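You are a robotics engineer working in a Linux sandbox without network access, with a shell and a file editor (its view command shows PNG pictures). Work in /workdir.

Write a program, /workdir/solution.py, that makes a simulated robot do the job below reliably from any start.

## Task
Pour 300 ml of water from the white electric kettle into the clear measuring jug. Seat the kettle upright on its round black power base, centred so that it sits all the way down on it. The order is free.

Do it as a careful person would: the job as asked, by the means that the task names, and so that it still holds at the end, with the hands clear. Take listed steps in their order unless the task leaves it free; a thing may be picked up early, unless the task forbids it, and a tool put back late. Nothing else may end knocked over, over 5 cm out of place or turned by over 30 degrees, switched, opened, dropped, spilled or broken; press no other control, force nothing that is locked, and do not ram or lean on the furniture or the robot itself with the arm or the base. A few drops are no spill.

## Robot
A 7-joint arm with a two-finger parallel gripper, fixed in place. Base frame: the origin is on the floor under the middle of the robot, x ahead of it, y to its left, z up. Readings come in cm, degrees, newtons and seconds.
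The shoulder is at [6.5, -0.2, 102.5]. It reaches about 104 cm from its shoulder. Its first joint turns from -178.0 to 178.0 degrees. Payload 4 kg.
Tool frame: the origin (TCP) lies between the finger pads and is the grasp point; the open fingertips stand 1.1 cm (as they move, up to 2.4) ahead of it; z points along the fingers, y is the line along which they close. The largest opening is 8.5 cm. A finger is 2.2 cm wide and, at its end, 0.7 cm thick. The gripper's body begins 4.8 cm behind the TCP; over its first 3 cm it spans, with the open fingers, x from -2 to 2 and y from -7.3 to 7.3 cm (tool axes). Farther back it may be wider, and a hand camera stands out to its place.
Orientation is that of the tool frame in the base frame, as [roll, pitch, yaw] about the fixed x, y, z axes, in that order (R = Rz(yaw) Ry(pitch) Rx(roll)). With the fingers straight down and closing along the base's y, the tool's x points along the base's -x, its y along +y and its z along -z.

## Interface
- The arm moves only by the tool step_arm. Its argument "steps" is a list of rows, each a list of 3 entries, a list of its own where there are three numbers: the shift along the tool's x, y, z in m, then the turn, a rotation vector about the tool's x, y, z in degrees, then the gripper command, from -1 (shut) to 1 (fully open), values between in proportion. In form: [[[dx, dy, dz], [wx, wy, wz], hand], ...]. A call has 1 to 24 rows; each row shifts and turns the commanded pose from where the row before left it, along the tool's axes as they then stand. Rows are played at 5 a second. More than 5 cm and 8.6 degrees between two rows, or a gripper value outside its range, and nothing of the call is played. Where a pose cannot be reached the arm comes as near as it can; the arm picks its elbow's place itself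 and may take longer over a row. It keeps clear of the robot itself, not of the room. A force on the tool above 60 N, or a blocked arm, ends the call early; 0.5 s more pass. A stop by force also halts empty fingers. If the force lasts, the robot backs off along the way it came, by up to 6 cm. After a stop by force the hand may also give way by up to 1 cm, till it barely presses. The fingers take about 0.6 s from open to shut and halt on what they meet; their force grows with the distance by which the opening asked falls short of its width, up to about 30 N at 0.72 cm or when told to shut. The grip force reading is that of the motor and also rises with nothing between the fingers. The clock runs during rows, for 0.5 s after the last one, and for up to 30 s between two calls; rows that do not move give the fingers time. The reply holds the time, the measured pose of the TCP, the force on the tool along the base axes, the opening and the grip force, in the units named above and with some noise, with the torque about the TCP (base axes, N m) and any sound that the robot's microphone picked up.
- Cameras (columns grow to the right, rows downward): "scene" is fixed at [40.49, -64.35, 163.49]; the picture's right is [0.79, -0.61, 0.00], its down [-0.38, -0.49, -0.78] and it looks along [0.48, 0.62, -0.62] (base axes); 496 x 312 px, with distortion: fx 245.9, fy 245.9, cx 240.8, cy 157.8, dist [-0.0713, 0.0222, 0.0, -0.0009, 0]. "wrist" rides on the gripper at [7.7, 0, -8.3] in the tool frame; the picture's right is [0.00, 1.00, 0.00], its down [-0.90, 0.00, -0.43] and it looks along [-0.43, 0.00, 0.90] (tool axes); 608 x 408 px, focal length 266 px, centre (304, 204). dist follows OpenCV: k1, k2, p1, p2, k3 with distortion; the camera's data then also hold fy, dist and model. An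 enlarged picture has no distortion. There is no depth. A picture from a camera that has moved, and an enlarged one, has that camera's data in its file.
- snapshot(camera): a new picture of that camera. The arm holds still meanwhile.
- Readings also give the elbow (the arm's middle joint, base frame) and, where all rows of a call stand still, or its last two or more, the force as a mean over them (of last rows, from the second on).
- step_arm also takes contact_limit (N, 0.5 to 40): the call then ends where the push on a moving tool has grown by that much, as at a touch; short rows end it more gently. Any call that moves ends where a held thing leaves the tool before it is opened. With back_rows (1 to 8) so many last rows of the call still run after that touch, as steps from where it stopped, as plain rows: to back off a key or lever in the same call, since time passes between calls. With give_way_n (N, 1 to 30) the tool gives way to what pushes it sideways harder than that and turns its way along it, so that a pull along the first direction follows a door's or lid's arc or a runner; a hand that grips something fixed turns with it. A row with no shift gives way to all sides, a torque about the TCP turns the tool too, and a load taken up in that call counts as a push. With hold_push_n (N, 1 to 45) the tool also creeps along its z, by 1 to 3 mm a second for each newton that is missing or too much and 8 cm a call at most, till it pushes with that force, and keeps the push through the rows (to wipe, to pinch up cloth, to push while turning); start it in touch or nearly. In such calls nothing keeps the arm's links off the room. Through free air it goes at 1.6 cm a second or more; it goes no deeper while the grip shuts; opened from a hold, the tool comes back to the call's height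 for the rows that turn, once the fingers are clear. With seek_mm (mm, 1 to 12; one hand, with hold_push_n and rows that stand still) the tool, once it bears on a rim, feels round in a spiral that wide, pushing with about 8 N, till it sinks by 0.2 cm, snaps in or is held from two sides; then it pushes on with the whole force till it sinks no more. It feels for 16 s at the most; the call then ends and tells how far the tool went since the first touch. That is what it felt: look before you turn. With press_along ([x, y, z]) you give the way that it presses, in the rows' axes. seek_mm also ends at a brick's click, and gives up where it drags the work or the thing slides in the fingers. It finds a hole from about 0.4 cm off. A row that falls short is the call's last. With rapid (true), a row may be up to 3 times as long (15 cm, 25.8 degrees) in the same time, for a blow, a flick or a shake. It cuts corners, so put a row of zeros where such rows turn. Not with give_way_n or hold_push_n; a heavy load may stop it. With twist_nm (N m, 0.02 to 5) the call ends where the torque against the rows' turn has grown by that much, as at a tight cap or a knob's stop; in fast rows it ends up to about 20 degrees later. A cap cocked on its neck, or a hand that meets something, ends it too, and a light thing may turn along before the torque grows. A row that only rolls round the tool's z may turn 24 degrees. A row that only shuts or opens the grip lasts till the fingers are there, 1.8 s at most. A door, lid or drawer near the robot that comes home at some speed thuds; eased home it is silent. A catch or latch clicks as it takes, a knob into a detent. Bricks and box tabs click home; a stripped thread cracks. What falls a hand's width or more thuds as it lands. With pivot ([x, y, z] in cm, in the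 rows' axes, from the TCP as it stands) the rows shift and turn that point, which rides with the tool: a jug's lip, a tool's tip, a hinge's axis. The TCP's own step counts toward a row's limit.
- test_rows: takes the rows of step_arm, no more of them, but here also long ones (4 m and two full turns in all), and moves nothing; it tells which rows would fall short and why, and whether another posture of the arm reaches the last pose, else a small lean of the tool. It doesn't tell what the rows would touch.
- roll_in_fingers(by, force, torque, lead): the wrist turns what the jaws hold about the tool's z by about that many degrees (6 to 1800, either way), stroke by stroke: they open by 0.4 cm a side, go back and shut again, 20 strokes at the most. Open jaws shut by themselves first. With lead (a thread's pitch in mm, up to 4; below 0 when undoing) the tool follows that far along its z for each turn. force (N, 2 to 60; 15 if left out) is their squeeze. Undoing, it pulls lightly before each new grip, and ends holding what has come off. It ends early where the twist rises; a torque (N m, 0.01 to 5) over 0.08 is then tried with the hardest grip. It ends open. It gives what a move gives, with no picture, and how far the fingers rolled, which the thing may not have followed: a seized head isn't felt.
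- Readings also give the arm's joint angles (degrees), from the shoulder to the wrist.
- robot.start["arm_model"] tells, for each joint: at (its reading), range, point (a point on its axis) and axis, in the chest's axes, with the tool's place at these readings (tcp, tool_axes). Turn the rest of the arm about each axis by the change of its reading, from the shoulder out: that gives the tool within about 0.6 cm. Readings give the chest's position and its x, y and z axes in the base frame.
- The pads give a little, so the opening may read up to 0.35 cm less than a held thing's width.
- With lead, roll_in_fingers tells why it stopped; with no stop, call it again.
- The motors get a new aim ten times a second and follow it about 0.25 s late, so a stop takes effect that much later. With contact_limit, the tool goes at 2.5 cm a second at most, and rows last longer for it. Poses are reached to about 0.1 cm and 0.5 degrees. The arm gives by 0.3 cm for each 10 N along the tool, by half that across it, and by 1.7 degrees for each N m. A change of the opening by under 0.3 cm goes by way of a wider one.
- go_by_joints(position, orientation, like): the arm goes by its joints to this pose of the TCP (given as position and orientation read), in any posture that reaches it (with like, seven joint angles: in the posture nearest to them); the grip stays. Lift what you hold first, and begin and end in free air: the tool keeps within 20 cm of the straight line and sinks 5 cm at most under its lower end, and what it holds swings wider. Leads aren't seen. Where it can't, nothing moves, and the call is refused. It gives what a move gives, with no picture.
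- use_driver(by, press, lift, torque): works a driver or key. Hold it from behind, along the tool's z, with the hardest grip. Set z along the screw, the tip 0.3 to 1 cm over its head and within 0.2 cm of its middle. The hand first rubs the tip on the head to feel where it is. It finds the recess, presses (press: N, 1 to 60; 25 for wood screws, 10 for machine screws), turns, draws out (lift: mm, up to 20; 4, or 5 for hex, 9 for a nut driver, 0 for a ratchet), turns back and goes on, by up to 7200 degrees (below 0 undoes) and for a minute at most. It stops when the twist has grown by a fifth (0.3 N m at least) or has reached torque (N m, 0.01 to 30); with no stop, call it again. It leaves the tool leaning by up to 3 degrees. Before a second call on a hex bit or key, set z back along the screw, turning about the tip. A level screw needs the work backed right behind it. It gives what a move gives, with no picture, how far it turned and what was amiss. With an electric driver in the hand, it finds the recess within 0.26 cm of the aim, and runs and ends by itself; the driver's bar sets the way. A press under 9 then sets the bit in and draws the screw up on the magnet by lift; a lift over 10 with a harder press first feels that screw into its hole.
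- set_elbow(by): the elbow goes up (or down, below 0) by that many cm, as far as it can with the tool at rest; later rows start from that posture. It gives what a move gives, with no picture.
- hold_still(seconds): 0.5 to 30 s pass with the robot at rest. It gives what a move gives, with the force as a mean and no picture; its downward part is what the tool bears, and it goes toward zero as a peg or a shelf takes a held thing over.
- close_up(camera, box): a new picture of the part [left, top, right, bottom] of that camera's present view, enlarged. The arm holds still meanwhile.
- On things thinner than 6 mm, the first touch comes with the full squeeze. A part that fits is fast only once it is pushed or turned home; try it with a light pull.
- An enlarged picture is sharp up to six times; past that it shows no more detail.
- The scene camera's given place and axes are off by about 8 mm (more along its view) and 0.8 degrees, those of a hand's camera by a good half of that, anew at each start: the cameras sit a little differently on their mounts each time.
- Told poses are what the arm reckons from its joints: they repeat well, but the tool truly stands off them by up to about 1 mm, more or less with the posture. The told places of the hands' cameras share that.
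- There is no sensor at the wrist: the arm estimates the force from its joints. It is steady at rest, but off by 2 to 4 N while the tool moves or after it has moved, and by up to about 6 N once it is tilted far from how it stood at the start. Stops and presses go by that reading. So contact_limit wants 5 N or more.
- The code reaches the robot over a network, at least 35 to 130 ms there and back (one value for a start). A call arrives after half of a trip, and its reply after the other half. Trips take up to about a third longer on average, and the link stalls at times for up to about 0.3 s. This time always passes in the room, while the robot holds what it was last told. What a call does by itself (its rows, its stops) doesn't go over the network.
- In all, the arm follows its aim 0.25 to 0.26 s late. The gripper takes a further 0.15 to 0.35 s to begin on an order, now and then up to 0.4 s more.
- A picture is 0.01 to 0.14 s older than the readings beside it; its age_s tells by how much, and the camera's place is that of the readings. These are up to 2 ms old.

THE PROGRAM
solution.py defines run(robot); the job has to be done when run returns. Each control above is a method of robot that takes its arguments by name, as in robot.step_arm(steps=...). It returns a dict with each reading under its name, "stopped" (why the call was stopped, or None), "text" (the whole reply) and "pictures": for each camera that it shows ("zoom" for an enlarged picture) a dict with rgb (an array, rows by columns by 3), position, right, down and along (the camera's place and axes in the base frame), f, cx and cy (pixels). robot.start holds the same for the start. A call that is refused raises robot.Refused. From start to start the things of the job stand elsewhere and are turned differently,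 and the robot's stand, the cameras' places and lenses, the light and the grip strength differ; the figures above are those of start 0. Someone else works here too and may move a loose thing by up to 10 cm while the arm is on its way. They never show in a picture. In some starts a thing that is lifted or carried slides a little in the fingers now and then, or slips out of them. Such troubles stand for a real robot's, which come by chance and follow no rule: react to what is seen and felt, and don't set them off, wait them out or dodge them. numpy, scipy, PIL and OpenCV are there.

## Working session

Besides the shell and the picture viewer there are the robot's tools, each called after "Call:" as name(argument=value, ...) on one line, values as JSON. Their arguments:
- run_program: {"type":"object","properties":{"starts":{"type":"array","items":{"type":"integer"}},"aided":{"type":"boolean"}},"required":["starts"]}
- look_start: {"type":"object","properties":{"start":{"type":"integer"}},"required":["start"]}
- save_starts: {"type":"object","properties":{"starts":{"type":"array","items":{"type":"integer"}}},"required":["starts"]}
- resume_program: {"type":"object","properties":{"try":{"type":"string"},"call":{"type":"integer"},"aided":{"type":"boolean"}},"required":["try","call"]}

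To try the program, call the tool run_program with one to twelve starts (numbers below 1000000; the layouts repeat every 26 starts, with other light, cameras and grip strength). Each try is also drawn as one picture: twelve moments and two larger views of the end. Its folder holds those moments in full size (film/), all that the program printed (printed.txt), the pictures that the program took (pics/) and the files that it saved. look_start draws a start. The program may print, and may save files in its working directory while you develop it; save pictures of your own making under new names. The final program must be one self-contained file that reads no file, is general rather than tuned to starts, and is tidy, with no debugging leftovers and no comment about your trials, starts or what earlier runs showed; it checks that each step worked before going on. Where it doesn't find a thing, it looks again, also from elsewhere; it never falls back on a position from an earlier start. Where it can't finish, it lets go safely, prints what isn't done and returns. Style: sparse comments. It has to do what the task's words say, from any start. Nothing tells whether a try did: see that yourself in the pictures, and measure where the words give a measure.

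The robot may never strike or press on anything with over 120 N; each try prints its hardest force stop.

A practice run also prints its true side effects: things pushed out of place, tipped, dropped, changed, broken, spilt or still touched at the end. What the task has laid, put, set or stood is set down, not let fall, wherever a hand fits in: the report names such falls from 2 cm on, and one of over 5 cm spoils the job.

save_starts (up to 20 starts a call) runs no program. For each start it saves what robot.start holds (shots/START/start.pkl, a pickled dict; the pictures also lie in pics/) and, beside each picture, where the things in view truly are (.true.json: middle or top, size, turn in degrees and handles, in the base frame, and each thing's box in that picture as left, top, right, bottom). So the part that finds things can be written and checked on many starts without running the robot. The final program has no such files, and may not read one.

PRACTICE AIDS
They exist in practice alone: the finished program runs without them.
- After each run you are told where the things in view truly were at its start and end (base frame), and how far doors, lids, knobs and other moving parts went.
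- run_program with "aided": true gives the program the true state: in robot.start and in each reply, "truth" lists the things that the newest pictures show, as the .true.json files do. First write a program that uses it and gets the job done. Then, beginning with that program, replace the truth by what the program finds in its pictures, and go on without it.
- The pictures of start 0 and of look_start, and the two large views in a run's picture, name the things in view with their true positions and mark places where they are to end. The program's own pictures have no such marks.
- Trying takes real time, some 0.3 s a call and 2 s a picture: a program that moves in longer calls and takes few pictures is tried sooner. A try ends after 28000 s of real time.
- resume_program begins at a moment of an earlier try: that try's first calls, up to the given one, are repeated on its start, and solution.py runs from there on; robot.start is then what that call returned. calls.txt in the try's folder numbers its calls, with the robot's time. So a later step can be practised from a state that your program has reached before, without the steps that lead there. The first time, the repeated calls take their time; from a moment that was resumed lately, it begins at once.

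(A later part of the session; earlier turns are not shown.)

```bash
cd /workdir/dev; cat p0_head.py p1_kin.py p2_arm.py p3_view.py
```

```text
"""Pour 300 ml from the kettle into the measuring jug, then seat the kettle on its base.

Lengths are in cm and angles in degrees, in the robot's base frame.
"""
import cv2
import numpy as np
from scipy.interpolate import CubicSpline
from scipy.ndimage import maximum_filter1d
from scipy.optimize import least_squares
from scipy.spatial import KDTree
from scipy.spatial.transform import Rotation

UP = np.array([0.0, 0.0, 1.0])
COUNTER = 88.0


class Trouble(Exception):
    """A step did not work."""


def turn(vector):
    return Rotation.from_rotvec(vector, degrees=True).as_matrix()


def turn_of(matrix):
    return Rotation.from_matrix(matrix).as_rotvec(degrees=True)


def unit(vectors):
    return vectors / (np.linalg.norm(vectors, axis=-1, keepdims=True) + 1e-9)


def level_dir(angle):
    a = np.radians(angle)
    return np.stack([np.cos(a), np.sin(a), np.zeros_like(a)], -1)


def bearing(vector):
    return np.degrees(np.arctan2(vector[1], vector[0]))


def wrap(angle):
    return (angle + 180) % 360 - 180


def pose(position, axes=np.eye(3)):
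    out = np.eye(4)
    out[:3, :3], out[:3, 3] = axes, position
    return out


def apply(frame, points):
    return np.asarray(points) @ frame[:3, :3].T + frame[:3, 3]


def shifted(frame, by):
    return pose(frame[:3, 3] + by, frame[:3, :3])


def nudged(frame, by):
    return frame @ pose(by[:3], turn(by[3:]))


def apart(a, b):
    return np.linalg.norm(a[:3, 3] - b[:3, 3])


def lean(frame):
    return np.degrees(np.arccos(min(1, frame[2, 2])))


def tool_axes(heading, dip):
    """Fingers point along heading, dip degrees below level, the camera on top."""
    return turn(heading * UP) @ turn([0, 90 + dip, 0]) @ turn(180 * UP)


def between(a, b, count):
    """count poses on the straight way from a to b, the last being b."""
    t = np.arange(1, count + 1)[:, None] / count
    out = np.tile(np.eye(4), (count, 1, 1))
    out[:, :3, :3] = a[:3, :3] @ turn(t * turn_of(a[:3, :3].T @ b[:3, :3]))
    out[:, :3, 3] = a[:3, 3] + t * (b[:3, 3] - a[:3, 3])
    return out


def densify(start, stops, cm, degrees):
    out = []
    for stop in stops:
        angle = np.linalg.norm(turn_of(start[:3, :3].T @ stop[:3, :3]))
        out.extend(between(start, stop, int(np.ceil(max(apart(start, stop) / cm, angle / degrees, 0.01) - 1e-6))))
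        start = stop
    return out


class Kinematics:
    """The arm's model; every method works on many postures at once."""

    def __init__(self, start):
        model = start["arm_model"]
        chest = pose(start["chest position"], np.array(start["chest axes"]).T)
        self.at = np.array(model["at"])
        self.low, self.high = np.array(model["range"]).T
        self.points = apply(chest, model["point"])
        self.axes = np.array(model["axis"]) @ chest[:3, :3].T
        self.tool = chest @ pose(model["tcp"], turn(turn_of(np.array(model["tool_axes"]).T)))
        tool, points = self.forward(np.zeros((1, 7)))
        self.shoulder = np.r_[points[0, 0, :2], points[0, 1, 2]]
        self.upper, self.fore, self.hand = np.diff(np.r_[points[0, 1::2, 2], tool[0, 2, 3]])

    def forward(self, q):
        """Tool poses and the places of the joints."""
        frame = np.tile(np.eye(4), (len(q), 1, 1))
        points = np.empty((len(q), 7, 3))
        for i in range(7):
            points[:, i] = frame[:, :3, :3] @ self.points[i] + frame[:, :3, 3]
            frame[:, :3, :3] = frame[:, :3, :3] @ turn(np.outer(q[:, i] - self.at[i], self.axes[i]))
            frame[:, :3, 3] = points[:, i] - frame[:, :3, :3] @ self.points[i]
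        return frame @ self.tool, points

    def inverse(self, poses, bend):
        """Joint angles with the elbow at its highest and the wrist bent up (-1) or down (1)."""
        wrist = poses[:, :3, 3] - self.hand * poses[:, :3, 2] - self.shoulder
        cosine = ((wrist ** 2).sum(1) - self.upper ** 2 - self.fore ** 2) / (2 * self.upper * self.fore)
        elbow = np.arccos(np.clip(cosine, -1, 1))
        swing = np.arctan2(wrist[:, 1], wrist[:, 0])
        lean = (np.arctan2(np.hypot(wrist[:, 0], wrist[:, 1]), wrist[:, 2])
                - np.arctan2(self.fore * np.sin(elbow), self.upper + self.fore * np.cos(elbow)))
        forearm = Rotation.from_euler("ZY", np.c_[swing, lean + elbow]).as_matrix()
        m = forearm.transpose(0, 2, 1) @ poses[:, :3, :3]
        return np.degrees(np.c_[swing, lean, 0 * lean, elbow, -np.arctan2(bend * m[:, 1, 2], bend * m[:, 0, 2]),
                                bend * np.arccos(np.clip(m[:, 2, 2], -1, 1)),
                                np.arctan2(bend * m[:, 2, 1], bend * m[:, 2, 0])])

    def margin(self, q):
        """Degrees left to the nearest joint limit; a nearly straight elbow counts as one."""
        room = np.minimum(q - self.low, self.high - q)
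        room[:, 3] = np.minimum(2 * (self.high[3] - q[:, 3]), q[:, 3] - 15)
        return room.min(1)


class Arm:
    """Moves the tool to absolute poses and keeps track of the commanded one."""

    def __init__(self, robot):
        self.robot = robot
        self.kin = Kinematics(robot.start)
        self.reply = robot.start
        self.aim = self.measured()
        self.grip = 1.0

    def measured(self):
        axes = Rotation.from_euler("xyz", self.reply["orientation"], degrees=True).as_matrix()
        return pose(self.reply["position"], axes)

    def joints(self):
        return np.array(self.reply["joint angles"], float)

    def rows(self, poses):
        rows, before = [], self.aim
        for after in poses:
            step = np.linalg.inv(before) @ after
            rows.append([(step[:3, 3] / 100).tolist(), turn_of(step[:3, :3]).tolist(), self.grip])
            before = after
        return rows

    def attempt(self, stops, cm=4.0, degrees=8.0, settle=0, **options):
        """Go through the stops at so much a row; False if the way was cut short."""
        poses = densify(self.aim, stops, cm, degrees)
        poses += poses[-1:] * settle
        for i in range(0, len(poses), 24):
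            part = poses[i:i + 24]
            self.reply = self.robot.step_arm(steps=self.rows(part), **options)
            if self.reply["stopped"] or "out of reach" in self.reply["text"]:
                self.aim = self.measured()
                return False
            self.aim = part[-1]
        return True

    def follow(self, stops, **options):
        if not self.attempt(stops, **options):
            raise Trouble(f"a move was cut short ({self.reply['stopped'] or 'out of reach'})")

    def reachable(self, stops):
        return "every row is in reach" in self.robot.test_rows(steps=self.rows(stops))["text"]

    def fingers(self, opening):
        self.grip = float(np.clip(opening / 4.25 - 1, -1, 1))
        self.reply = self.robot.step_arm(steps=self.rows([self.aim]))

    def push(self):
        """The upward force on the tool at rest."""
        self.reply = self.robot.hold_still(seconds=0.5)
        return self.reply["mean force"][2]

    def raise_elbow(self):
        top = self.kin.forward(self.kin.inverse(self.aim[None], 1))[1][0, 3]
        if np.linalg.norm(top - self.reply["elbow"]) > 6:
            try:
                self.reply = self.robot.set_elbow(by=max(1.0, float(top[2] - self.reply["elbow"][2])))
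            except self.robot.Refused:
                pass

    def glide(self, q, *beyond):
        """Follow the way that evenly turning joints would take, raised where the hand would hang low."""
        count = int(np.clip(np.abs(q - self.joints()).max() / 15 + 1, 1, 22))
        way = self.kin.forward(np.linspace(self.joints(), q, count + 1)[1:])[0]
        way[:, 2, 3] += np.maximum(0, 114 - (placed(way, HAND_BALLS)[..., 2] - HAND_BALLS[:, 3]).min(1))
        way = [*way[:count - len(beyond)], *beyond]
        return self.reachable(way) and self.attempt(way)

    def travel(self, goal, bend):
        """Take the empty hand to a pose in free air, by joints where rows cannot get there."""
        now, q = self.joints(), self.kin.inverse(goal[None], bend)[0]
        if abs(now[2]) < 100:
            # The wrist is bent over to its other side high up, where nothing is in its way.
            if bend * now[5] < 0 and self.glide(np.r_[now[0] - now[2], 12, 0, 62, now[4], -35 * bend, now[6]]):
                self.glide(np.r_[self.joints()[:5], 55 * bend, self.joints()[6]])
            if bend * self.joints()[5] > 0 and self.glide(q, goal) and np.abs(self.joints() - q)[2:].max() < 100:
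                return True
        try:
            angles = Rotation.from_matrix(goal[:3, :3]).as_euler("xyz", degrees=True)
            self.reply = self.robot.go_by_joints(position=goal[:3, 3].tolist(), orientation=angles.tolist(),
                                                 like=q.tolist())
        except self.robot.Refused:
            return False
        self.aim = self.measured()
        return not self.reply["stopped"]

    def swing(self, goal):
        """Take the level hand to a pose by circling the shoulder, with room left for the elbow."""
        reach = [tool[:3, 3] - self.kin.shoulder for tool in (self.aim, goal)]
        ends = [(bearing(r), np.hypot(*r[:2]), r[2], wrap(bearing(tool[:3, 2]) - bearing(r)))
                for r, tool in zip(reach, (self.aim, goal))]
        way = []
        for around, radius, height, aside in np.linspace(*ends, 12)[1:-1]:
            along, across = self.kin.hand * level_dir(aside)[:2]
            radius = max(radius, along + np.sqrt(max(0, 29 ** 2 - across ** 2)))
            way.append(pose(self.kin.shoulder + radius * level_dir(around) + height * UP,
                            turn((around + aside - bearing(goal[:3, 2])) * UP) @ goal[:3, :3]))
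        self.follow(way + [goal], cm=2.5, degrees=5)
        self.raise_elbow()


class View:
    """One picture; mount is the camera's measured shift and turn from where it is said to be."""

    def __init__(self, picture, wrist=True, mount=np.zeros(6), holding=False):
        self.wrist, self.holding = wrist, holding
        self.focal = picture["f"]
        self.centre = np.array([picture["cx"], picture["cy"]]) - 0.5
        self.lens = np.c_[self.focal * np.eye(3, 2), np.r_[self.centre, 1]]
        self.distortion = np.array(picture.get("dist", np.zeros(5)), float)
        self.rgb = picture["rgb"]
        if self.distortion.any():
            self.rgb = cv2.undistort(self.rgb, self.lens, self.distortion)
        self.gray = cv2.cvtColor(self.rgb.astype(np.float32), cv2.COLOR_RGB2GRAY)
        axes = turn(turn_of(np.array([picture[name] for name in ("right", "down", "along")]).T))
        self.frame = nudged(pose(picture["position"], axes), mount)

    def pixels(self, points):
        local = (points - self.frame[:3, 3]) @ self.frame[:3, :3]
        return self.centre + self.focal * local[..., :2] / np.maximum(local[..., 2:], 0.1)

    def shows(self, pixels):
        """Inside the picture and not behind the fingers or the kettle on them."""
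        across, down = np.moveaxis((pixels - self.centre) / self.focal, -1, 0)
        inside = ((pixels > 2) & (pixels < np.array(self.gray.shape[::-1]) - 3)).all(-1)
        if self.holding:
            return inside & (down < -0.1)
        free = (down < 0.1 + 0.5 * np.maximum(0, np.abs(across) - 0.55)) | (np.abs(across) < 0.28)
        return inside & free if self.wrist else inside

    def box(self, points):
        """The part of the camera's own, distorted picture that holds the points."""
        local = apply(np.linalg.inv(self.frame), points)
        pixels = cv2.projectPoints(local, np.zeros(3), np.zeros(3), self.lens, self.distortion)[0][:, 0]
        size = np.array(self.gray.shape[::-1])
        low = np.clip(pixels.min(0), 0, size - 40)
        return [int(x) for x in np.r_[low, np.clip(pixels.max(0), low + 40, size)]]

    def sample(self, image, pixels):
        return cv2.remap(image, pixels.astype(np.float32), None, cv2.INTER_LINEAR, borderMode=cv2.BORDER_REPLICATE)


CELL = 0.4
GRID = np.stack(np.meshgrid(np.arange(5, 110, CELL), np.arange(-80, 80, CELL)), -1)


def ring_votes(views, radius, height, dark):
    """For each cell of GRID, how well the views show a level circle round it."""
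    reach = int(radius / CELL) + 3
    offsets = CELL * (np.arange(-reach, reach + 1) + 1j * np.arange(-reach, reach + 1)[:, None])
    band = np.exp(-((np.abs(offsets) - radius) / CELL) ** 2).astype(np.float32)
    band /= band.sum()
    kernel = band * np.exp(1j * np.angle(offsets) * (1 if dark else 2))
    points = np.dstack([GRID, np.full(GRID.shape[:2], height)])
    field, count = 0, 0
    for view in views:
        pixels = view.pixels(points)
        seen = view.shows(pixels)
        flat = cv2.GaussianBlur(view.sample(cv2.GaussianBlur(view.gray, (0, 0), 0.6), pixels), (0, 0), 0.6)
        rows, columns = np.gradient(flat)
        slope = columns + 1j * rows
        slope /= np.hypot(np.abs(slope), 0.3 * flat + 3 if dark else 1.5)
        field, count = field + seen * (slope if dark else slope ** 2), count + seen
    votes = sum(cv2.filter2D(part(field), -1, part(kernel)) for part in (np.real, np.imag))
    return votes / (cv2.filter2D(count.astype(np.float32), -1, band) + 1.5)
```

```bash
cd /workdir/dev; cat p4_fit.py p5_things.py
```

```text
def ring(radius, height, keep=None):
    """Points of a level circle, with the ways along it and out of it."""
    out = level_dir(np.arange(0.0, 360, 4))
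    out = out if keep is None else out[keep(out)]
    return np.stack([radius * out + height * UP, np.cross(UP, out), out], 1)


def tube(path, radius, eye):
    """The same for both borders of a round bar, as seen from eye."""
    along = unit(np.gradient(path, axis=0))
    sight = unit(np.cross(along, np.cross(eye - path, along)))
    lean = radius / np.sum(sight * (eye - path), 1, keepdims=True)
    sides = [lean * sight + side * np.sqrt(np.abs(1 - lean ** 2)) * np.cross(along, sight) for side in (1, -1)]
    return np.concatenate([np.stack([path + radius * out, along, out], 1) for out in sides])


def edges(view, outline, frame, reach):
    """Where the picture has an edge within reach of each point of an outline.

    Outlines of black parts point from dark to light; the clear jug's edges may go either way.
    """
    marks, dark = outline(apply(np.linalg.inv(frame), view.frame[:3, 3]))
    pixels = view.pixels(apply(frame, marks[:, 0]))
    seen = view.shows(pixels)
    if seen.sum() < 8:
        return None
    marks, pixels = marks[seen], pixels[seen]
    along, out = (view.pixels(apply(frame, marks[:, 0] + 0.05 * marks[:, i])) - pixels for i in (1, 2))
    normal = unit(along[:, ::-1] * [1, -1])
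    normal *= np.sign(np.sum(normal * out, 1, keepdims=True))
    scale = np.median(np.linalg.norm(along, axis=1)) / 0.05
    step = max(0.5, reach * scale / 16)
    offsets = step * np.arange(-20, 21)
    profile = view.sample(cv2.GaussianBlur(view.gray, (0, 0), max(0.6, step)),
                          pixels[:, None] + normal[:, None] * offsets[:, None])
    if dark:
        light = np.maximum(profile.max(1, keepdims=True), 0.4 * np.median(view.gray[::4, ::4]))
        slope = np.gradient(np.maximum(profile / light, 0.33), axis=1) / 0.04
    else:
        slope = np.abs(cv2.blur(np.gradient(profile, axis=1), (1, 3)))
    best = np.argmax((slope * np.exp(-0.5 * (offsets / max(reach * scale, 2)) ** 2))[:, 1:-1], 1) + 1
    before, peak, after = (slope[np.arange(len(best)), best + i] for i in (-1, 0, 1))
    shift = offsets[best] + step * np.clip((after - before) / (2 * (2 * peak - before - after) + 1e-6), -1, 1)
    weight = np.clip(peak, 0, 1)
    slack = max(0.7, 0.25 * reach * scale)
    return marks[:, 0], pixels + normal * shift[:, None], normal * (weight / slack)[:, None], weight * (np.abs(shift) < 2 * slack)


def fit(views, things, reaches, mount=np.zeros(6)):
    """Lay outlines on the pictures' edges.

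    things holds (outline, pose, how far each of its six freedoms may be off); mount is the same for the camera.
    Returns the poses, the share of each outline that met an edge, and the camera's shift.
    """
    spread = np.array([thing[2] for thing in things] + [mount], float)
    cameras = [view.frame for view in views]

    def place(x):
        shifts = x.reshape(-1, 6) * spread
        for view, camera in zip(views, cameras):
            view.frame = nudged(camera, shifts[-1])
        return [nudged(thing[1], shift) for thing, shift in zip(things, shifts)]

    def misfit(x):
        frames = place(x)
        return np.concatenate([x] + [np.sum((view.pixels(apply(frames[i], points)) - found) * normal, 1)
                                     for view, i, (points, found, normal, _) in pairs])

    x = np.zeros(spread.size)
    for reach in reaches:
        frames = place(x)
        pairs = [(view, i, edges(view, thing[0], frames[i], reach)) for view in views for i, thing in enumerate(things)]
        pairs = [pair for pair in pairs if pair[2]]
        x = least_squares(misfit, x, loss="cauchy", max_nfev=8).x
    shares = [np.mean(np.concatenate([[0.0]] + [pair[2][3] for pair in pairs if pair[1] == i])) for i in range(len(things))]
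    return place(x), shares, x[-6:] * mount


HANDLE = CubicSpline([0, 2.3, 4.5, 6.9, 10.6, 14.4, 16.8, 18.9, 20.7], [
    (7.0, 0, 17.82), (9.26, 0, 17.87), (11.34, 0, 17.14), (12.2, 0, 14.98), (12.42, 0, 11.29), (12.61, 0, 7.51),
    (11.98, 0, 5.22), (10.21, 0, 4.16), (8.41, 0, 3.84)])(np.linspace(0.3, 20.5, 44))


def handle_outline(eye):
    marks = tube(HANDLE, 1.1, eye)
    sight = eye - marks[:, 0]
    ahead = np.clip(-np.sum(marks[:, 0, :2] * sight[:, :2], 1) / np.sum(sight[:, :2] ** 2, 1), 0, 1)
    x, y, z = (marks[:, 0] + ahead[:, None] * sight).T
    past_body = (np.hypot(x, y) > 7.9 - 0.085 * z) | (z > 20.5) | (ahead == 0)
    past_handle = np.linalg.norm(np.cross(HANDLE - marks[:, :1], unit(sight)[:, None]), axis=-1).min(1) > 1
    return marks[past_body & past_handle], True


def kettle_outline(eye):
    """The kettle stands on its origin with the handle toward x."""
    lid = ring(5.92, 19.66, lambda out: (np.abs(out[:, 0] - 0.175) < 0.775) & (eye[2] > 24))
    band = ring(7.8, 1.28, lambda out: out @ eye > 10 + 0.1 * eye[2])
    band[:, 2] = UP
    return np.concatenate([handle_outline(eye)[0], lid, band]), True


def base_outline(eye):
    return np.concatenate([ring(8.98, 2.1, lambda out: out @ eye < 8), ring(8.98, 0.1, lambda out: out @ eye > 10)]), True


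def jug_outline(eye):
    heights = np.linspace(0.8, 13, 30)[:, None]
    sides = tube(heights * UP, 4.9 + 0.072 * heights, eye * [1, 1, 0] + 7 * UP)
    return np.concatenate([ring(5.92, 14.35), ring(4.85, 0.1), sides]), False


def contrast(views, outline, frame):
    """How much lighter the pictures are just outside an outline than just inside."""
    gains = []
    for view in views:
        marks = outline(apply(np.linalg.inv(frame), view.frame[:3, 3]))[0]
        pixels = view.pixels(apply(frame, marks[:, None, 0] + marks[:, None, 2] * [[-0.7], [0.7]]))
        inside, outside = view.sample(view.gray, pixels)[view.shows(pixels).all(1)].T
        gains.append((outside - inside) / (outside + inside + 40))
    return np.mean(np.concatenate(gains + [np.zeros(20)]))


def peaks(votes, count):
    votes, found = votes.copy(), []
    for _ in range(count):
        best = np.unravel_index(votes.argmax(), votes.shape)
        found.append((np.r_[GRID[best], COUNTER], votes[best]))
        votes[np.linalg.norm(GRID - GRID[best], axis=-1) < 6] = -1
    return found


def search(view, outline, frame, reach):
    """Slide an outline over the counter to where the picture shows it best; also tells how well."""
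    marks, dark = outline(apply(np.linalg.inv(frame), view.frame[:3, 3]))
    points = apply(frame, marks[:, 0])
    along, out = ((view.pixels(apply(frame, marks[:, 0] + 0.05 * marks[:, i])) - view.pixels(points)) @ [1, 1j] for i in (1, 2))
    normal = 1j * along / np.abs(along) * np.sign(np.imag(out / along))
    flat = cv2.GaussianBlur(view.gray, (0, 0), max(0.8, 0.2 * view.focal / np.linalg.norm(frame[:3, 3] - view.frame[:3, 3])))
    rows, columns = np.gradient(flat)
    slope = (columns + 1j * rows) / np.hypot(np.hypot(rows, columns), 0.1 * flat + 2 if dark else 0.6)
    shifts = np.mgrid[-reach:reach:0.3, -reach:reach:0.3, 0:1].reshape(3, -1).T
    pixels = view.pixels(points + shifts[:, None])
    seen = view.shows(pixels)
    met = (view.sample(slope.real, pixels) + 1j * view.sample(slope.imag, pixels)) / normal
    scores = (seen * np.real(met if dark else met ** 2)).sum(1) / np.maximum(seen.sum(1), 0.7 * len(points))
    return shifted(frame, shifts[scores.argmax()]), scores.max()


def water_in(view, jug, before=None):
    """The ml up to the water's edge, or None; before is the same view with less water in the jug."""
    light = np.log(view.rgb + 8.0) - (np.log(before.rgb + 8.0) if before else 0)
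    light = cv2.GaussianBlur(light[..., 0] - (0.5 if before else 0.8) * light[..., 2], (0, 0), 1)
    heights = np.arange(0.6, 9, 0.03)[:, None, None]
    toward = bearing(apply(np.linalg.inv(jug), view.frame[:3, 3]))
    profiles = []
    for middle in (toward + 180, toward):
        out = level_dir(middle + np.arange(-55.0, 56, 2))
        outside, inside = (view.pixels(apply(jug, (4.7 + 0.072 * heights + by) * out + heights * UP)) for by in (0.12, -0.12))
        steps = cv2.blur(view.sample(light, outside) - view.sample(light, inside), (5, 1)) * view.shows(outside)
        profiles.append(np.cbrt(steps).mean(1) ** 3)
    far, near = profiles
    tops = np.flatnonzero((far == maximum_filter1d(far, 21)) & (far > max(0.008, 0.2 * far.max())))
    if not len(tops):
        return None
    # Ripples widen the surface, which moves its near and far edges by the same amount either way.
    low = max(0, tops[-1] - 28)
    across = low + near[low:tops[-1] + 12].argmax()
    level = heights.ravel()[[tops[-1], across if near[across] > 0.005 else tops[-1]]].mean()
    return np.pi * (4.73 + 0.036 * (level + 0.5)) ** 2 * (level - 0.5)
```

```bash
cd /workdir/dev; cat p6_tall.py p7_plan.py
```

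```text
def tall_things(views, known):
    """Rows of x, y and top for what stands well above the counter, by comparing neighbouring views.

    known holds the places and radii of things to leave out.
    """
    heights = np.r_[0, 30, 50, 65, 75, 82, np.arange(COUNTER - 1, COUNTER + 24, 1.2)]
    details = [cv2.GaussianBlur(v.gray, (0, 0), 1) - cv2.GaussianBlur(v.gray, (0, 0), 3) for v in views]
    aims = np.array([apply(view.frame, [0, 0, 90]) for view in views])
    pixels = np.stack(np.meshgrid(*(np.arange(0, n, 2) for n in views[0].gray.shape[::-1])), -1)
    cells = []
    for view, detail, aim in zip(views, details, aims):
        rays = np.dstack([(pixels - view.centre) / view.focal, np.ones(pixels.shape[:2])]) @ view.frame[:3, :3].T
        rays /= np.maximum(-rays[..., 2:], 0.1)
        eye, own, scores = view.frame[:3, 3], detail[::2, ::2], []
        for height in heights:
            total = count = 0
            for i in np.argsort(np.linalg.norm(aims - aim, axis=1))[1:4]:
                there = views[i].pixels(eye + rays * (eye[2] - height))
                other, seen = views[i].sample(details[i], there), views[i].shows(there)
                total += seen * cv2.blur(2 * own * other, (5, 5)) / (cv2.blur(own ** 2 + other ** 2, (5, 5)) + 8)
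                count += seen
            scores.append(total / np.maximum(count, 1.6))
        scores = np.array(scores)
        top = heights[scores.argmax(0)]
        sure = (scores.max(0) > np.maximum(0.45, scores[heights < COUNTER + 5].max(0) + 0.15)) & view.shows(pixels)
        cells.append(np.unique(np.round((eye + rays[sure] * (eye[2] - top[sure, None])) / 2), axis=0))
    cells, counts = np.unique(np.concatenate(cells), axis=0, return_counts=True)
    cells = 2 * cells[counts >= 2][::-1]
    posts = cells[np.unique(cells[:, :2], axis=0, return_index=True)[1]]
    for place, radius in known:
        posts = posts[np.linalg.norm(posts[:, :2] - place[:2], axis=1) > radius]
    return posts[KDTree(posts).query_ball_point(posts, 6.1, return_length=True) > 5]


CARRY = 106.0
LIP = np.array([-8.0, 0.0, 19.6])
HEADINGS = np.arange(-180.0, 180, 5)
DIPS = np.array([0, 12, 24, 38])
HAND_BALLS = np.array([[0, 4.5, 0, 1.5], [0, -4.5, 0, 1.5], [0, 5.3, -5, 2.2], [0, -5.3, -5, 2.2], [7.7, 0, -10, 4],
                       [0, 0, -10, 4.5], [0, 0, -17, 4.5], [0, 0, -24, 4.5], [0, 0, -31, 5.5]])
KETTLE_BALLS = np.r_[np.c_[6.4 * level_dir(HEADINGS[::9]) + 1.5 * UP, np.full(8, 1.6)],
                     [[0, 0, 8, 7.2], [0, 0, 15, 6.6], [5.8, -10, 2.5, 1.5], [12.4, 0, 7, 1.5], [12.2, 0, 14, 1.5]]]

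# The tool in the kettle's frame: on the top of the handle, or level with both fingers through it.
PINCHES = [pose([9.3, 0, 17.9], tool_axes(heading, dip)) for heading, dip in ((0, 90), (0, 76), (180, 72))]
HOOK = pose([9.2, 1.8, 11.3], turn([-90, 0, 0]))


def placed(frames, balls):
    return balls[:, :3] @ frames[..., :3, :3].swapaxes(-1, -2) + frames[..., None, :3, 3]


def standing(place, yaw):
    return pose(place, turn(yaw * UP))


def hung(tilt=0.0):
    """The hook once the kettle has settled on the fingers under its weight."""
    sag = [np.interp(tilt, [0, 64], ends) for ends in ([-2.5, -1], [-5.5, 1.5], [-8.5, -2.5])]
    return pose([10, 0, 17], turn(sag).T) @ pose([-9.7, -0.15, -17]) @ HOOK


def hooking(kettle, dip):
    """The tool's way into the handle; it starts dipped, so that the wrist comes down last."""
    return [kettle @ pose([0, -back, up]) @ nudged(HOOK, [0, 0, 0, -dip * part, 0, 0])
            for back, up, part in ((9, 22, 1), (8.5, 11, 0.75), (8, 0, 0.5), (4, 0, 0.25), (0, 0, 0))]


def hovering(tool, shoulder):
    """Above a pinch, leaning out so that the wrist stays in its range."""
    axes = turn(20 * unit(np.cross(tool[:3, 3] - shoulder, UP))) @ tool[:3, :3]
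    return pose(tool[:3, 3] - 14 * axes[:, 2], axes)


def pouring(jug, yaw, tilt):
    """The kettle tilted, with its lip over the jug and its foot clear of the rim."""
    rise = 18.8 * max(0, (np.cos(np.radians(tilt)) - 0.4) / 0.6)
    lip = standing(jug + 2 * level_dir(yaw) + (18.8 + rise) * UP, yaw)
    return lip @ pose([0, 0, 0], turn([0, -tilt, 0])) @ pose(-LIP)


def lowering(place, yaw, shoulder):
    """The kettle's way down; far out it slants in under anything that overhangs the place."""
    out = (place - shoulder) * [1, 1, 0]
    out = unit(out) * np.clip((np.linalg.norm(out) - 55) / 20, 0, 1)
    return [standing(place - back * out + up * UP, yaw) for back, up in ((5, CARRY - place[2]), (2, 3), (0, 1.7), (0, 0))]


class Planner:
    """Chooses among ways by how near they come to the joints' limits and to the things around."""

    def __init__(self, kin, posts, jug):
        self.kin, self.posts = kin, posts
        rim = np.concatenate([jug + radius * level_dir(HEADINGS[::3]) + 14.5 * UP for radius in (3, 6, 9.5)])
        self.tree = KDTree(np.concatenate([np.r_[posts, rim] - depth * UP for depth in range(0, 18, 3)]))

    def crowding(self, frames, balls):
        gaps = self.tree.query(placed(frames, balls), distance_upper_bound=12)[0] - balls[:, 3]
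        return (np.maximum(0, 4.5 - gaps.min(1)) ** 3).sum(1) / 20

    def cost(self, tools, kettles=None, bend=-1):
        """One figure for each way, given as tool poses and those of the kettle with them."""
        tools = np.array(tools)
        q = np.unwrap(self.kin.inverse(tools.reshape(-1, 4, 4), bend).reshape(len(tools), -1, 7), period=360, axis=1)
        margin = self.kin.margin(q.reshape(-1, 7)).reshape(len(tools), -1).min(1)
        cost = (np.maximum(0, 25 - margin) / 8) ** 2 + 100 * (margin < 5) + self.crowding(tools, HAND_BALLS)
        if kettles is None:
            return cost
        kettles = np.array(kettles)
        reach = np.linalg.norm((kettles @ [0, 0, 10, 1])[..., :2] - self.kin.shoulder[:2], axis=-1).min(1)
        return cost + self.crowding(kettles, KETTLE_BALLS) + (np.maximum(0, 26 - reach) / 3) ** 2

    def carried(self, kettles):
        return self.cost(np.array(kettles) @ hung(), kettles)

    def entry(self, kettles):
        """For each kettle, the cost of the hand's best way into the handle, and that way's dip."""
        costs = np.array([self.cost([hooking(kettle, dip) for kettle in kettles]) for dip in DIPS])
        costs += np.abs(DIPS - 24)[:, None] / 30
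        return costs.min(0), DIPS[costs.argmin(0)]

    def pinching(self, kettles):
        """The cost of each pinch on each kettle."""
        return np.array([self.cost([[tool, shifted(tool, 6 * UP), hovering(tool, self.kin.shoulder)]
                                    for tool in kettles @ pinch], kettles[:, None], 1) for pinch in PINCHES])

    def grab(self, kettle, base):
        """How to slide and then turn the kettle so that it can be hooked, and with which pinch."""
        ahead, middle, plans = bearing(base - kettle[:3, 3]), len(HEADINGS) // 2, []
        for slide in [0 * UP] + [cm * level_dir(ahead + aside) for cm in (4, 8, 12) for aside in (-45, 0, 45)]:
            turned = np.array([shifted(kettle, slide) @ standing([0, 0, 0], angle) for angle in HEADINGS])
            steps = np.maximum(self.pinching(turned), self.pinching(kettle[None]))
            moves = np.c_[np.maximum.accumulate(steps[:, middle::-1], 1)[:, :0:-1], np.maximum.accumulate(steps[:, middle:], 1)]
            moves += 1 + np.abs(HEADINGS) / 90 + np.linalg.norm(slide) / 3 + 0.2 * np.arange(len(PINCHES))[:, None]
            costs = ((HEADINGS != 0) | slide.any()) * moves.min(0) + self.entry(turned)[0]
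            costs += self.carried([[shifted(k, (CARRY - COUNTER) * UP)] for k in turned])
            best = costs.argmin()
            plans.append((costs[best], slide, HEADINGS[best], PINCHES[moves[:, best].argmin()]))
        return min(plans, key=lambda plan: plan[0])

    def pour(self, jug):
        """The kettle's heading for pouring."""
        costs = self.carried([[pouring(jug, yaw, tilt) for tilt in (0, 35, 60, 85)] for yaw in HEADINGS])
        return HEADINGS[np.argmin(costs + 0.3 * (np.roll(costs, 1) + np.roll(costs, -1)).clip(0, 10))]

    def seat(self, seat):
        """The kettle's way onto its base, with the hand coming from the open side of the counter."""
        ways = np.array([lowering(seat, yaw, self.kin.shoulder) for yaw in HEADINGS])
        handle = wrap(bearing(seat - self.kin.shoulder) - HEADINGS)
        costs = self.carried(ways) + self.entry(ways[:, -1])[0]
        return ways[np.argmin(costs + np.abs(handle - 100) / 40 + 100 * ((handle < 85) | (handle > 140)))]

    def hiding(self, kettles, target, eye):
        """How much of the kettle, the hand and the arm stands between the eye and the target."""
        tools = kettles @ hung()
        joints = self.kin.forward(self.kin.inverse(tools, -1))[1]
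        links = np.linspace(joints[:, [1, 3]], joints[:, [3, 5]], 5, axis=1).reshape(len(tools), -1, 3)
        offsets = np.concatenate([placed(kettles, KETTLE_BALLS), placed(tools, HAND_BALLS), links], 1) - target
        radii = np.r_[KETTLE_BALLS[:, 3], HAND_BALLS[:, 3], np.full(10, 7)]
        gaps = np.linalg.norm(np.cross(offsets, unit(eye - target)), axis=-1) - radii
        return np.maximum(0, 7 - gaps.min(1)) ** 2 / 4

    def aside(self, kettle, jug, eye):
        """The least shift of the kettle that lets the eye see into the jug."""
        shifts = np.mgrid[-24:25:6, -24:25:6, 0:13:6].reshape(3, -1).T
        ways = np.array([between(kettle, shifted(kettle, shift), 3) for shift in shifts])
        costs = self.carried(ways) + self.hiding(ways[:, -1], jug + 3 * UP, eye)
        return shifts[np.argmin(costs + np.linalg.norm(shifts, axis=1) / 15)]

    def view_base(self, base, distance):
        """Where to hold the kettle so that the hand's camera looks past it at the base."""
        tools = np.array([standing(np.r_[base[:2], CARRY], angle) @ hung() for angle in HEADINGS])
        tools[:, :2, 3] = base[:2] - tools[:, :2, :3] @ [5, 0, distance]
        kettles = tools @ np.linalg.inv(hung())
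        askew = np.abs(wrap(bearing(base - self.kin.shoulder) - HEADINGS - 110))
        return kettles[np.argmin(self.carried(kettles[:, None]) + askew / 60)]

    def view_jug(self, jug):
        """Where the empty hand's camera looks into the jug at a slant."""
        tools = np.array([pose(jug - 26 * level_dir(angle) + 25 * UP, tool_axes(angle, 55)) for angle in HEADINGS])
        return tools[self.cost(tools[:, None], bend=1).argmin()]
```

```bash
cd /workdir/dev; cat p8_job.py
```

```text
TARGET = 300
SURVEY = [(b, 25, 64) for b in (55, 35, 15, -5, -25, -45)] + [(b, 38, 42) for b in (-35, -15, 5, 25, 45)]
FIXED = np.zeros(6)
FLAT = [1, 1, 0, 0, 0, 0]
SEAT = 1.7 * UP


class JugGone(Trouble):
    """The jug does not show where it was."""


class Job:
    def __init__(self, robot):
        self.robot, self.arm = robot, Arm(robot)
        self.wrist_mount, self.scene_mount = FIXED, None
        self.kettle = self.base = self.jug = self.planner = self.missed_at = None
        self.sweeps = self.dip = 0
        self.held = self.seated = False
        self.poured, self.steepest, self.gauged = 0.0, 60.0, True

    def look(self, holding=False):
        return View(self.robot.snapshot(camera="wrist")["pictures"]["wrist"], True, self.wrist_mount, holding)

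    def zoom(self, whole, radius):
        """An enlarged picture of the jug's place, by the camera that took the whole one."""
        box = whole.box(self.jug + np.r_[ring(radius, -1)[:, 0], ring(radius, 15)[:, 0]])
        camera, mount = ("wrist", self.wrist_mount) if whole.wrist else ("scene", self.scene_mount)
        return View(self.robot.close_up(camera=camera, box=box)["pictures"]["zoom"], False, mount)

    def go(self, goal, bend):
        if not self.arm.travel(goal, bend):
            raise Trouble("the arm found no way")
        self.arm.raise_elbow()

    def survey(self):
        """Sweep the hand's camera over the counter, each time along another line."""
        views, (aside, out) = [], ((0, 0), (8, -3), (-8, 2))[self.sweeps % 3]
        self.sweeps += 1
        for around, radius, dip in SURVEY:
            place = self.arm.kin.shoulder * [1, 1, 0] + (radius + out) * level_dir(around + aside) + 133 * UP
            self.arm.travel(pose(place, tool_axes(around + aside, dip)), 1)
            views.append(self.look())
        self.find_kettle_and_base(views)
        self.find_jug(views)
        posts = tall_things(views, [(apply(self.kettle, [3, 0, 0]), 13), (self.base[:3, 3], 10), (self.jug, 11),
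                                    (self.arm.kin.shoulder, 22)])
        self.planner = Planner(self.arm.kin, posts, self.jug)
        if self.scene_mount is None:
            self.align_scene_camera()

    def find_kettle_and_base(self, views):
        lid = peaks(ring_votes(views, 5.9, 107.7, True), 1)[0][0]
        on_base = self.base is not None and np.linalg.norm(lid - self.base[:3, 3]) < 6
        kettle = max((standing(lid + on_base * SEAT, yaw) for yaw in HEADINGS),
                     key=lambda frame: contrast(views, handle_outline, frame))
        things = [(kettle_outline, kettle, [1, 1, 0.5, 3, 3, 5] if on_base else [1, 1, 0, 0, 0, 5])]
        if not on_base:
            things.append((base_outline, pose(peaks(ring_votes(views, 8.95, 89.7, True), 1)[0][0]), [1, 1, 0.3, 3, 3, 0]))
        found, shares, shift = fit(views, things, (1.5, 0.8, 0.4, 0.3), np.repeat([0.3, 0.25], 3))
        note('survey', *shares, lean(found[-1]))
        if min(shares) < 0.5:
            raise Trouble(f"the {('kettle', 'base')[np.argmin(shares)]} was not found")
        if not on_base and lean(found[1]) < 1.5:
            things[1] = (base_outline, things[1][1], FLAT)
            found, _, more = fit(views, things, (1.2, 0.6, 0.3), np.repeat([0.3, 0.25], 3))
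            shift += more
        self.kettle, self.base = found[0], self.base if on_base else found[1]
        self.wrist_mount = self.wrist_mount + shift

    def find_jug(self, views):
        votes = ring_votes(views, 5.9, 102.5, False) + cv2.dilate(ring_votes(views, 4.7, 88.2, False), np.ones((3, 3)))
        others = [self.kettle[:3, 3], self.base[:3, 3]]
        found = []
        for place, vote in [peak for peak in peaks(votes, 14) if np.linalg.norm(peak[0] - others, axis=1).min() > 12][:3]:
            (jug,), (share,), _ = fit(views, [(jug_outline, pose(place), FLAT)], (0.8, 0.4))
            found.append((vote + share, jug[:3, 3]))
        score, jug = max(found, key=lambda entry: entry[0])
        note('jug', *sorted(f[0] for f in found)[::-1])
        if score < 1.22:
            raise Trouble("the jug was not found")
        self.jug = jug

    def align_scene_camera(self):
        view = View(self.robot.start["pictures"]["scene"], False)
        told = view.frame

        def match(mount):
            view.frame = nudged(told, mount)
            return contrast([view], kettle_outline, self.kettle) + contrast([view], base_outline, self.base) / 2

        coarse = max((np.r_[0, 0, 0, a, b, 0] for a, b in np.mgrid[-3:3:16j, -3:3:16j].reshape(2, -1).T), key=match)
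        view.frame = nudged(told, coarse)
        things = [(kettle_outline, self.kettle), (base_outline, self.base), (jug_outline, pose(self.jug))]
        self.scene_mount = coarse + fit([view], [thing + (FIXED,) for thing in things], (1.2, 0.8, 0.6), np.full(6, 0.8))[2]

    def see_kettle(self):
        (kettle,), (share,), _ = fit([self.look()], [(kettle_outline, self.kettle, [1, 1, 0, 0, 0, 3])], (2, 1.2, 0.6, 0.3))
        note('see', share, apart(kettle, self.kettle), E=kettle)
        if share < 0.5 or apart(kettle, self.kettle) > 2:
            raise Trouble("the kettle is not where it was")
        self.kettle = kettle

    def see_held(self):
        expected = self.arm.aim @ np.linalg.inv(hung())
        (kettle,), (share,), _ = fit([self.look()], [(kettle_outline, expected, [0.5, 0.5, 0.5, 3, 3, 4])], (1.2, 0.8, 0.5, 0.3))
        note('held', share, apart(kettle, expected), E=kettle)
        if share < 0.5 or apart(kettle, expected) > 3:
            raise Trouble("the kettle does not hang on the fingers as it should")
        return kettle

    def turn_kettle(self, slide, angle, pinch):
        """Slide and turn it on the counter by the top of its handle."""
        arm = self.arm
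        arm.fingers(6.4)
        self.go(hovering(self.kettle @ pinch, arm.kin.shoulder), 1)
        self.see_kettle()
        try:
            arm.follow([shifted(self.kettle @ pinch, 6 * UP)], settle=1)
            self.see_kettle()
            arm.follow([shifted(self.kettle @ pinch, 4 * UP), self.kettle @ pinch], cm=1.2, contact_limit=10)
            arm.fingers(0)
            if not 1.5 < arm.reply["width"] < 3:
                raise Trouble("the fingers missed the handle")
            way = [shifted(self.kettle, slide) @ standing([0, 0, 0], a) for a in np.linspace(0, angle, int(abs(angle) / 4) + 2)]
            arm.follow([kettle @ pinch for kettle in way], cm=0.8, settle=1)
            self.kettle = way[-1]
        finally:
            arm.fingers(6)
            arm.attempt([shifted(arm.aim, 6 * UP), hovering(arm.aim, arm.kin.shoulder)], cm=2.5)
        self.see_kettle()

    def hook_kettle(self):
        """Put both fingers through the handle, spread them and lift."""
        arm = self.arm
        self.dip = self.planner.entry([self.kettle])[1][0]
        arm.fingers(3.5)
        self.go(hooking(self.kettle, self.dip)[0], -1)
        self.see_kettle()
        try:
            arm.follow(hooking(self.kettle, self.dip)[:3], cm=3, degrees=5)
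            arm.raise_elbow()
            self.see_kettle()
            arm.follow(hooking(self.kettle, self.dip)[2:], cm=1.5, degrees=4, contact_limit=10)
        except Trouble:
            self.withdraw()
            raise
        arm.fingers(8.5)
        self.held, self.seated = True, False
        arm.follow([shifted(arm.aim, 2 * UP), shifted(self.kettle, 3 * UP) @ hung()], cm=0.8, degrees=2, settle=2)
        self.see_held()
        self.rise()

    def pick_up(self):
        if apart(self.kettle, self.base) > 8:
            cost, slide, angle, pinch = self.planner.grab(self.kettle, self.base[:3, 3])
            note('plan', cost, np.linalg.norm(slide), angle)
            if angle or slide.any():
                self.turn_kettle(slide, angle, pinch)
        self.hook_kettle()

    def way_down(self, kettle):
        return np.array(lowering(kettle[:3, 3], bearing(kettle[:3, 0]), self.arm.kin.shoulder))

    def rise(self):
        self.arm.follow([self.way_down(self.arm.aim @ np.linalg.inv(hung()))[0] @ hung()], cm=2)

    def set_down(self, kettle):
        """Lower it until its weight is off the fingers; returns the views taken as the hand leaves."""
        arm = self.arm
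        arm.attempt([shifted(kettle, 1.2 * UP) @ hung()], cm=0.5)
        hanging = arm.push()
        for depth in np.arange(0, 2.7, 0.3):
            if not arm.attempt([shifted(kettle, -depth * UP) @ hung()], cm=0.4) or arm.push() > hanging + 10:
                break
        note('down', depth, hanging, arm.reply['force'][2])
        self.kettle, self.held = shifted(kettle, min(0, 0.5 - depth) * UP), False
        self.dip = self.planner.entry([self.kettle])[1][0]
        return self.withdraw()

    def withdraw(self):
        arm, way, views = self.arm, hooking(self.kettle, self.dip), []
        arm.fingers(3.5)
        for stop in way[::-1]:
            if apart(stop, way[-1]) > apart(arm.aim, way[-1]) - 1.5:
                arm.attempt([stop], cm=1.2 if apart(stop, way[-1]) < 10 else 3, degrees=4)
                views.append(self.look())
        return views

    def put_back(self):
        """Stand the kettle where it was taken from."""
        way = self.way_down(self.kettle)
        if apart(self.arm.aim, way[2] @ hung()) > 5:
            self.rise()
            self.arm.swing(way[0] @ hung())
            self.arm.follow(way[1:3] @ hung(), cm=1.5)
        self.set_down(way[3])

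    def glimpse(self, radius):
        """The scene camera's view of the jug, with the kettle out of its way meanwhile."""
        arm, whole = self.arm, View(self.robot.start["pictures"]["scene"], False, self.scene_mount)
        aside = self.planner.aside(arm.aim @ np.linalg.inv(hung()), self.jug, whole.frame[:3, 3])
        arm.follow([shifted(arm.aim, aside)], cm=2.5, settle=2)
        view = self.zoom(whole, radius)
        if aside.any():
            arm.follow([shifted(arm.aim, -aside)], cm=2.5)
        return view

    def read_jug(self, view):
        """The ml that a close view shows in the jug, or None."""
        jug, score = search(view, jug_outline, pose(self.jug), 3)
        if score < 0.3 or apart(jug, pose(self.jug)) > 1.5:
            note('gone', score, apart(jug, pose(self.jug)))
            raise JugGone("the jug is not where it was")
        jug = fit([view], [(jug_outline, jug, [0.5, 0.5, 0.3, 0.3, 0.3, 0])], (0.8, 0.4, 0.2, 0.15))[0][0]
        water = water_in(view, jug)
        note('read', self.steepest, water, score)
        return water

    def come_to_jug(self):
        """Bring the upright kettle over the jug; returns its heading and whether the scene camera sees the jug."""
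        for _ in range(3):
            yaw = self.planner.pour(self.jug)
            self.arm.swing(pouring(self.jug, yaw, 0) @ hung())
            if self.missed_at is not None and np.linalg.norm(self.jug - self.missed_at) < 1.5:
                return yaw, False
            jug, score = search(self.glimpse(18), jug_outline, pose(self.jug), 13)
            note('wide', yaw, score, apart(jug, pose(self.jug)))
            if score < 0.36:
                break
            if apart(jug, pose(self.jug)) < 1.5:
                return yaw, True
            self.jug = jug[:3, 3]
            self.planner = Planner(self.arm.kin, self.planner.posts, self.jug)
        self.missed_at = self.jug
        raise Trouble("the scene camera does not show the jug")

    def pour(self, yaw, watched):
        """Pour by steps of the tilt, reading the level after each; stop if it cannot be read."""
        now = 0.0

        def tilt_to(tilt):
            nonlocal now
            way = np.linspace(now, tilt, int(abs(tilt - now) / 3) + 2)[1:]
            now = tilt
            self.arm.follow([pouring(self.jug, yaw, t) @ hung(t) for t in way], cm=3)

        self.see_held()
        try:
            tilt_to(50)
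            if watched:
                self.poured = self.read_jug(self.glimpse(7.5)) or self.poured
            while self.poured < TARGET - 7 and self.steepest < 98:
                self.steepest += np.clip((TARGET - self.poured) / 36, 0.25, 5)
                self.gauged = False
                tilt_to(self.steepest)
                self.robot.hold_still(seconds=2.5)
                tilt_to(self.steepest - 12)
                water = self.read_jug(self.glimpse(7.5)) if watched else None
                if water:
                    self.poured, self.gauged = water, True
                elif self.steepest > 78 or self.poured > 100:
                    break
        finally:
            tilt_to(0)

    def fill(self):
        for _ in range(3):
            try:
                return self.pour(*self.come_to_jug())
            except JugGone as trouble:
                print(f"Looking again: {trouble}.")
        self.missed_at = self.jug
        raise Trouble("the scene camera does not show the jug")

    def find_base(self):
        """Look at the base past the kettle, until two sightings agree."""
        for distance in (36, 43, 31):
            self.arm.swing(self.planner.view_base(self.base[:3, 3], distance) @ hung())
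            view = self.look(holding=True)
            base, score = search(view, base_outline, self.base, 13)
            base = fit([view], [(base_outline, base, FLAT)], (0.8, 0.4, 0.3))[0][0]
            note('base', score, apart(base, self.base))
            if score > 0.35 and apart(base, self.base) < 1.2:
                self.base = between(self.base, base, 2)[0]
                return
            if score > 0.35:
                self.base = base
        raise Trouble("the base was not found")

    def seat(self):
        self.find_base()
        seat = apply(self.base, SEAT)
        way, off = self.planner.seat(seat), np.zeros(3)
        self.arm.swing(way[0] @ hung())
        for stops in (way[:1], way[1:3], way[2:3]):
            self.arm.follow([shifted(kettle, -off) @ hung() for kettle in stops], cm=1.5, settle=1)
            error = (self.see_held() - stops[-1])[:3, 3] * [1, 1, 0]
            off += error - unit(error) * min(0.25, np.linalg.norm(error))
        note('slip', *off)
        views = self.set_down(shifted(way[3], -off))
        (kettle,), (share,), _ = fit(views[1:], [(kettle_outline, self.kettle, [1, 1, 0.5, 3, 3, 5])], (1.5, 0.8, 0.4, 0.3))
        note('seated', share, *(kettle[:3, 3] - seat), lean(kettle), E=kettle)
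        if share < 0.5:
            raise Trouble("the kettle is not where it was set down")
        self.kettle = kettle
        self.seated = (np.linalg.norm((kettle[:3, 3] - seat)[:2]) < 1.2 and COUNTER + 1 < kettle[2, 3] < seat[2] + 0.6
                       and lean(kettle) < 2 + lean(self.base))

    def missing(self):
        checks = ((f"the jug holds about {self.poured:.0f} ml", self.gauged and abs(self.poured - TARGET) < 25),
                  ("the kettle is not seated on its base", self.seated))
        return [what for what, done in checks if not done]

    def work(self):
        if self.planner is None:
            self.survey()
        if not self.gauged:
            self.go(self.planner.view_jug(self.jug), 1)
            self.poured, self.gauged = self.read_jug(self.zoom(self.look(), 7.5)) or self.poured, True
        short = self.poured < TARGET - 15 and self.steepest < 98
        if short or not self.seated:
            self.pick_up()
            if short:
                self.fill()
            self.seat()


def run(robot):
    job = Job(robot)
    for _ in range(8):
        try:
            job.work()
        except Trouble as trouble:
            print(f"Starting over: {trouble}.")
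            if job.held:
                job.put_back()
            job.planner = None
        if not job.missing():
            print(f"Done: the jug holds about {job.poured:.0f} ml and the kettle is seated on its base.")
            return
    print(f"Not done: {' and '.join(job.missing())}.")
```

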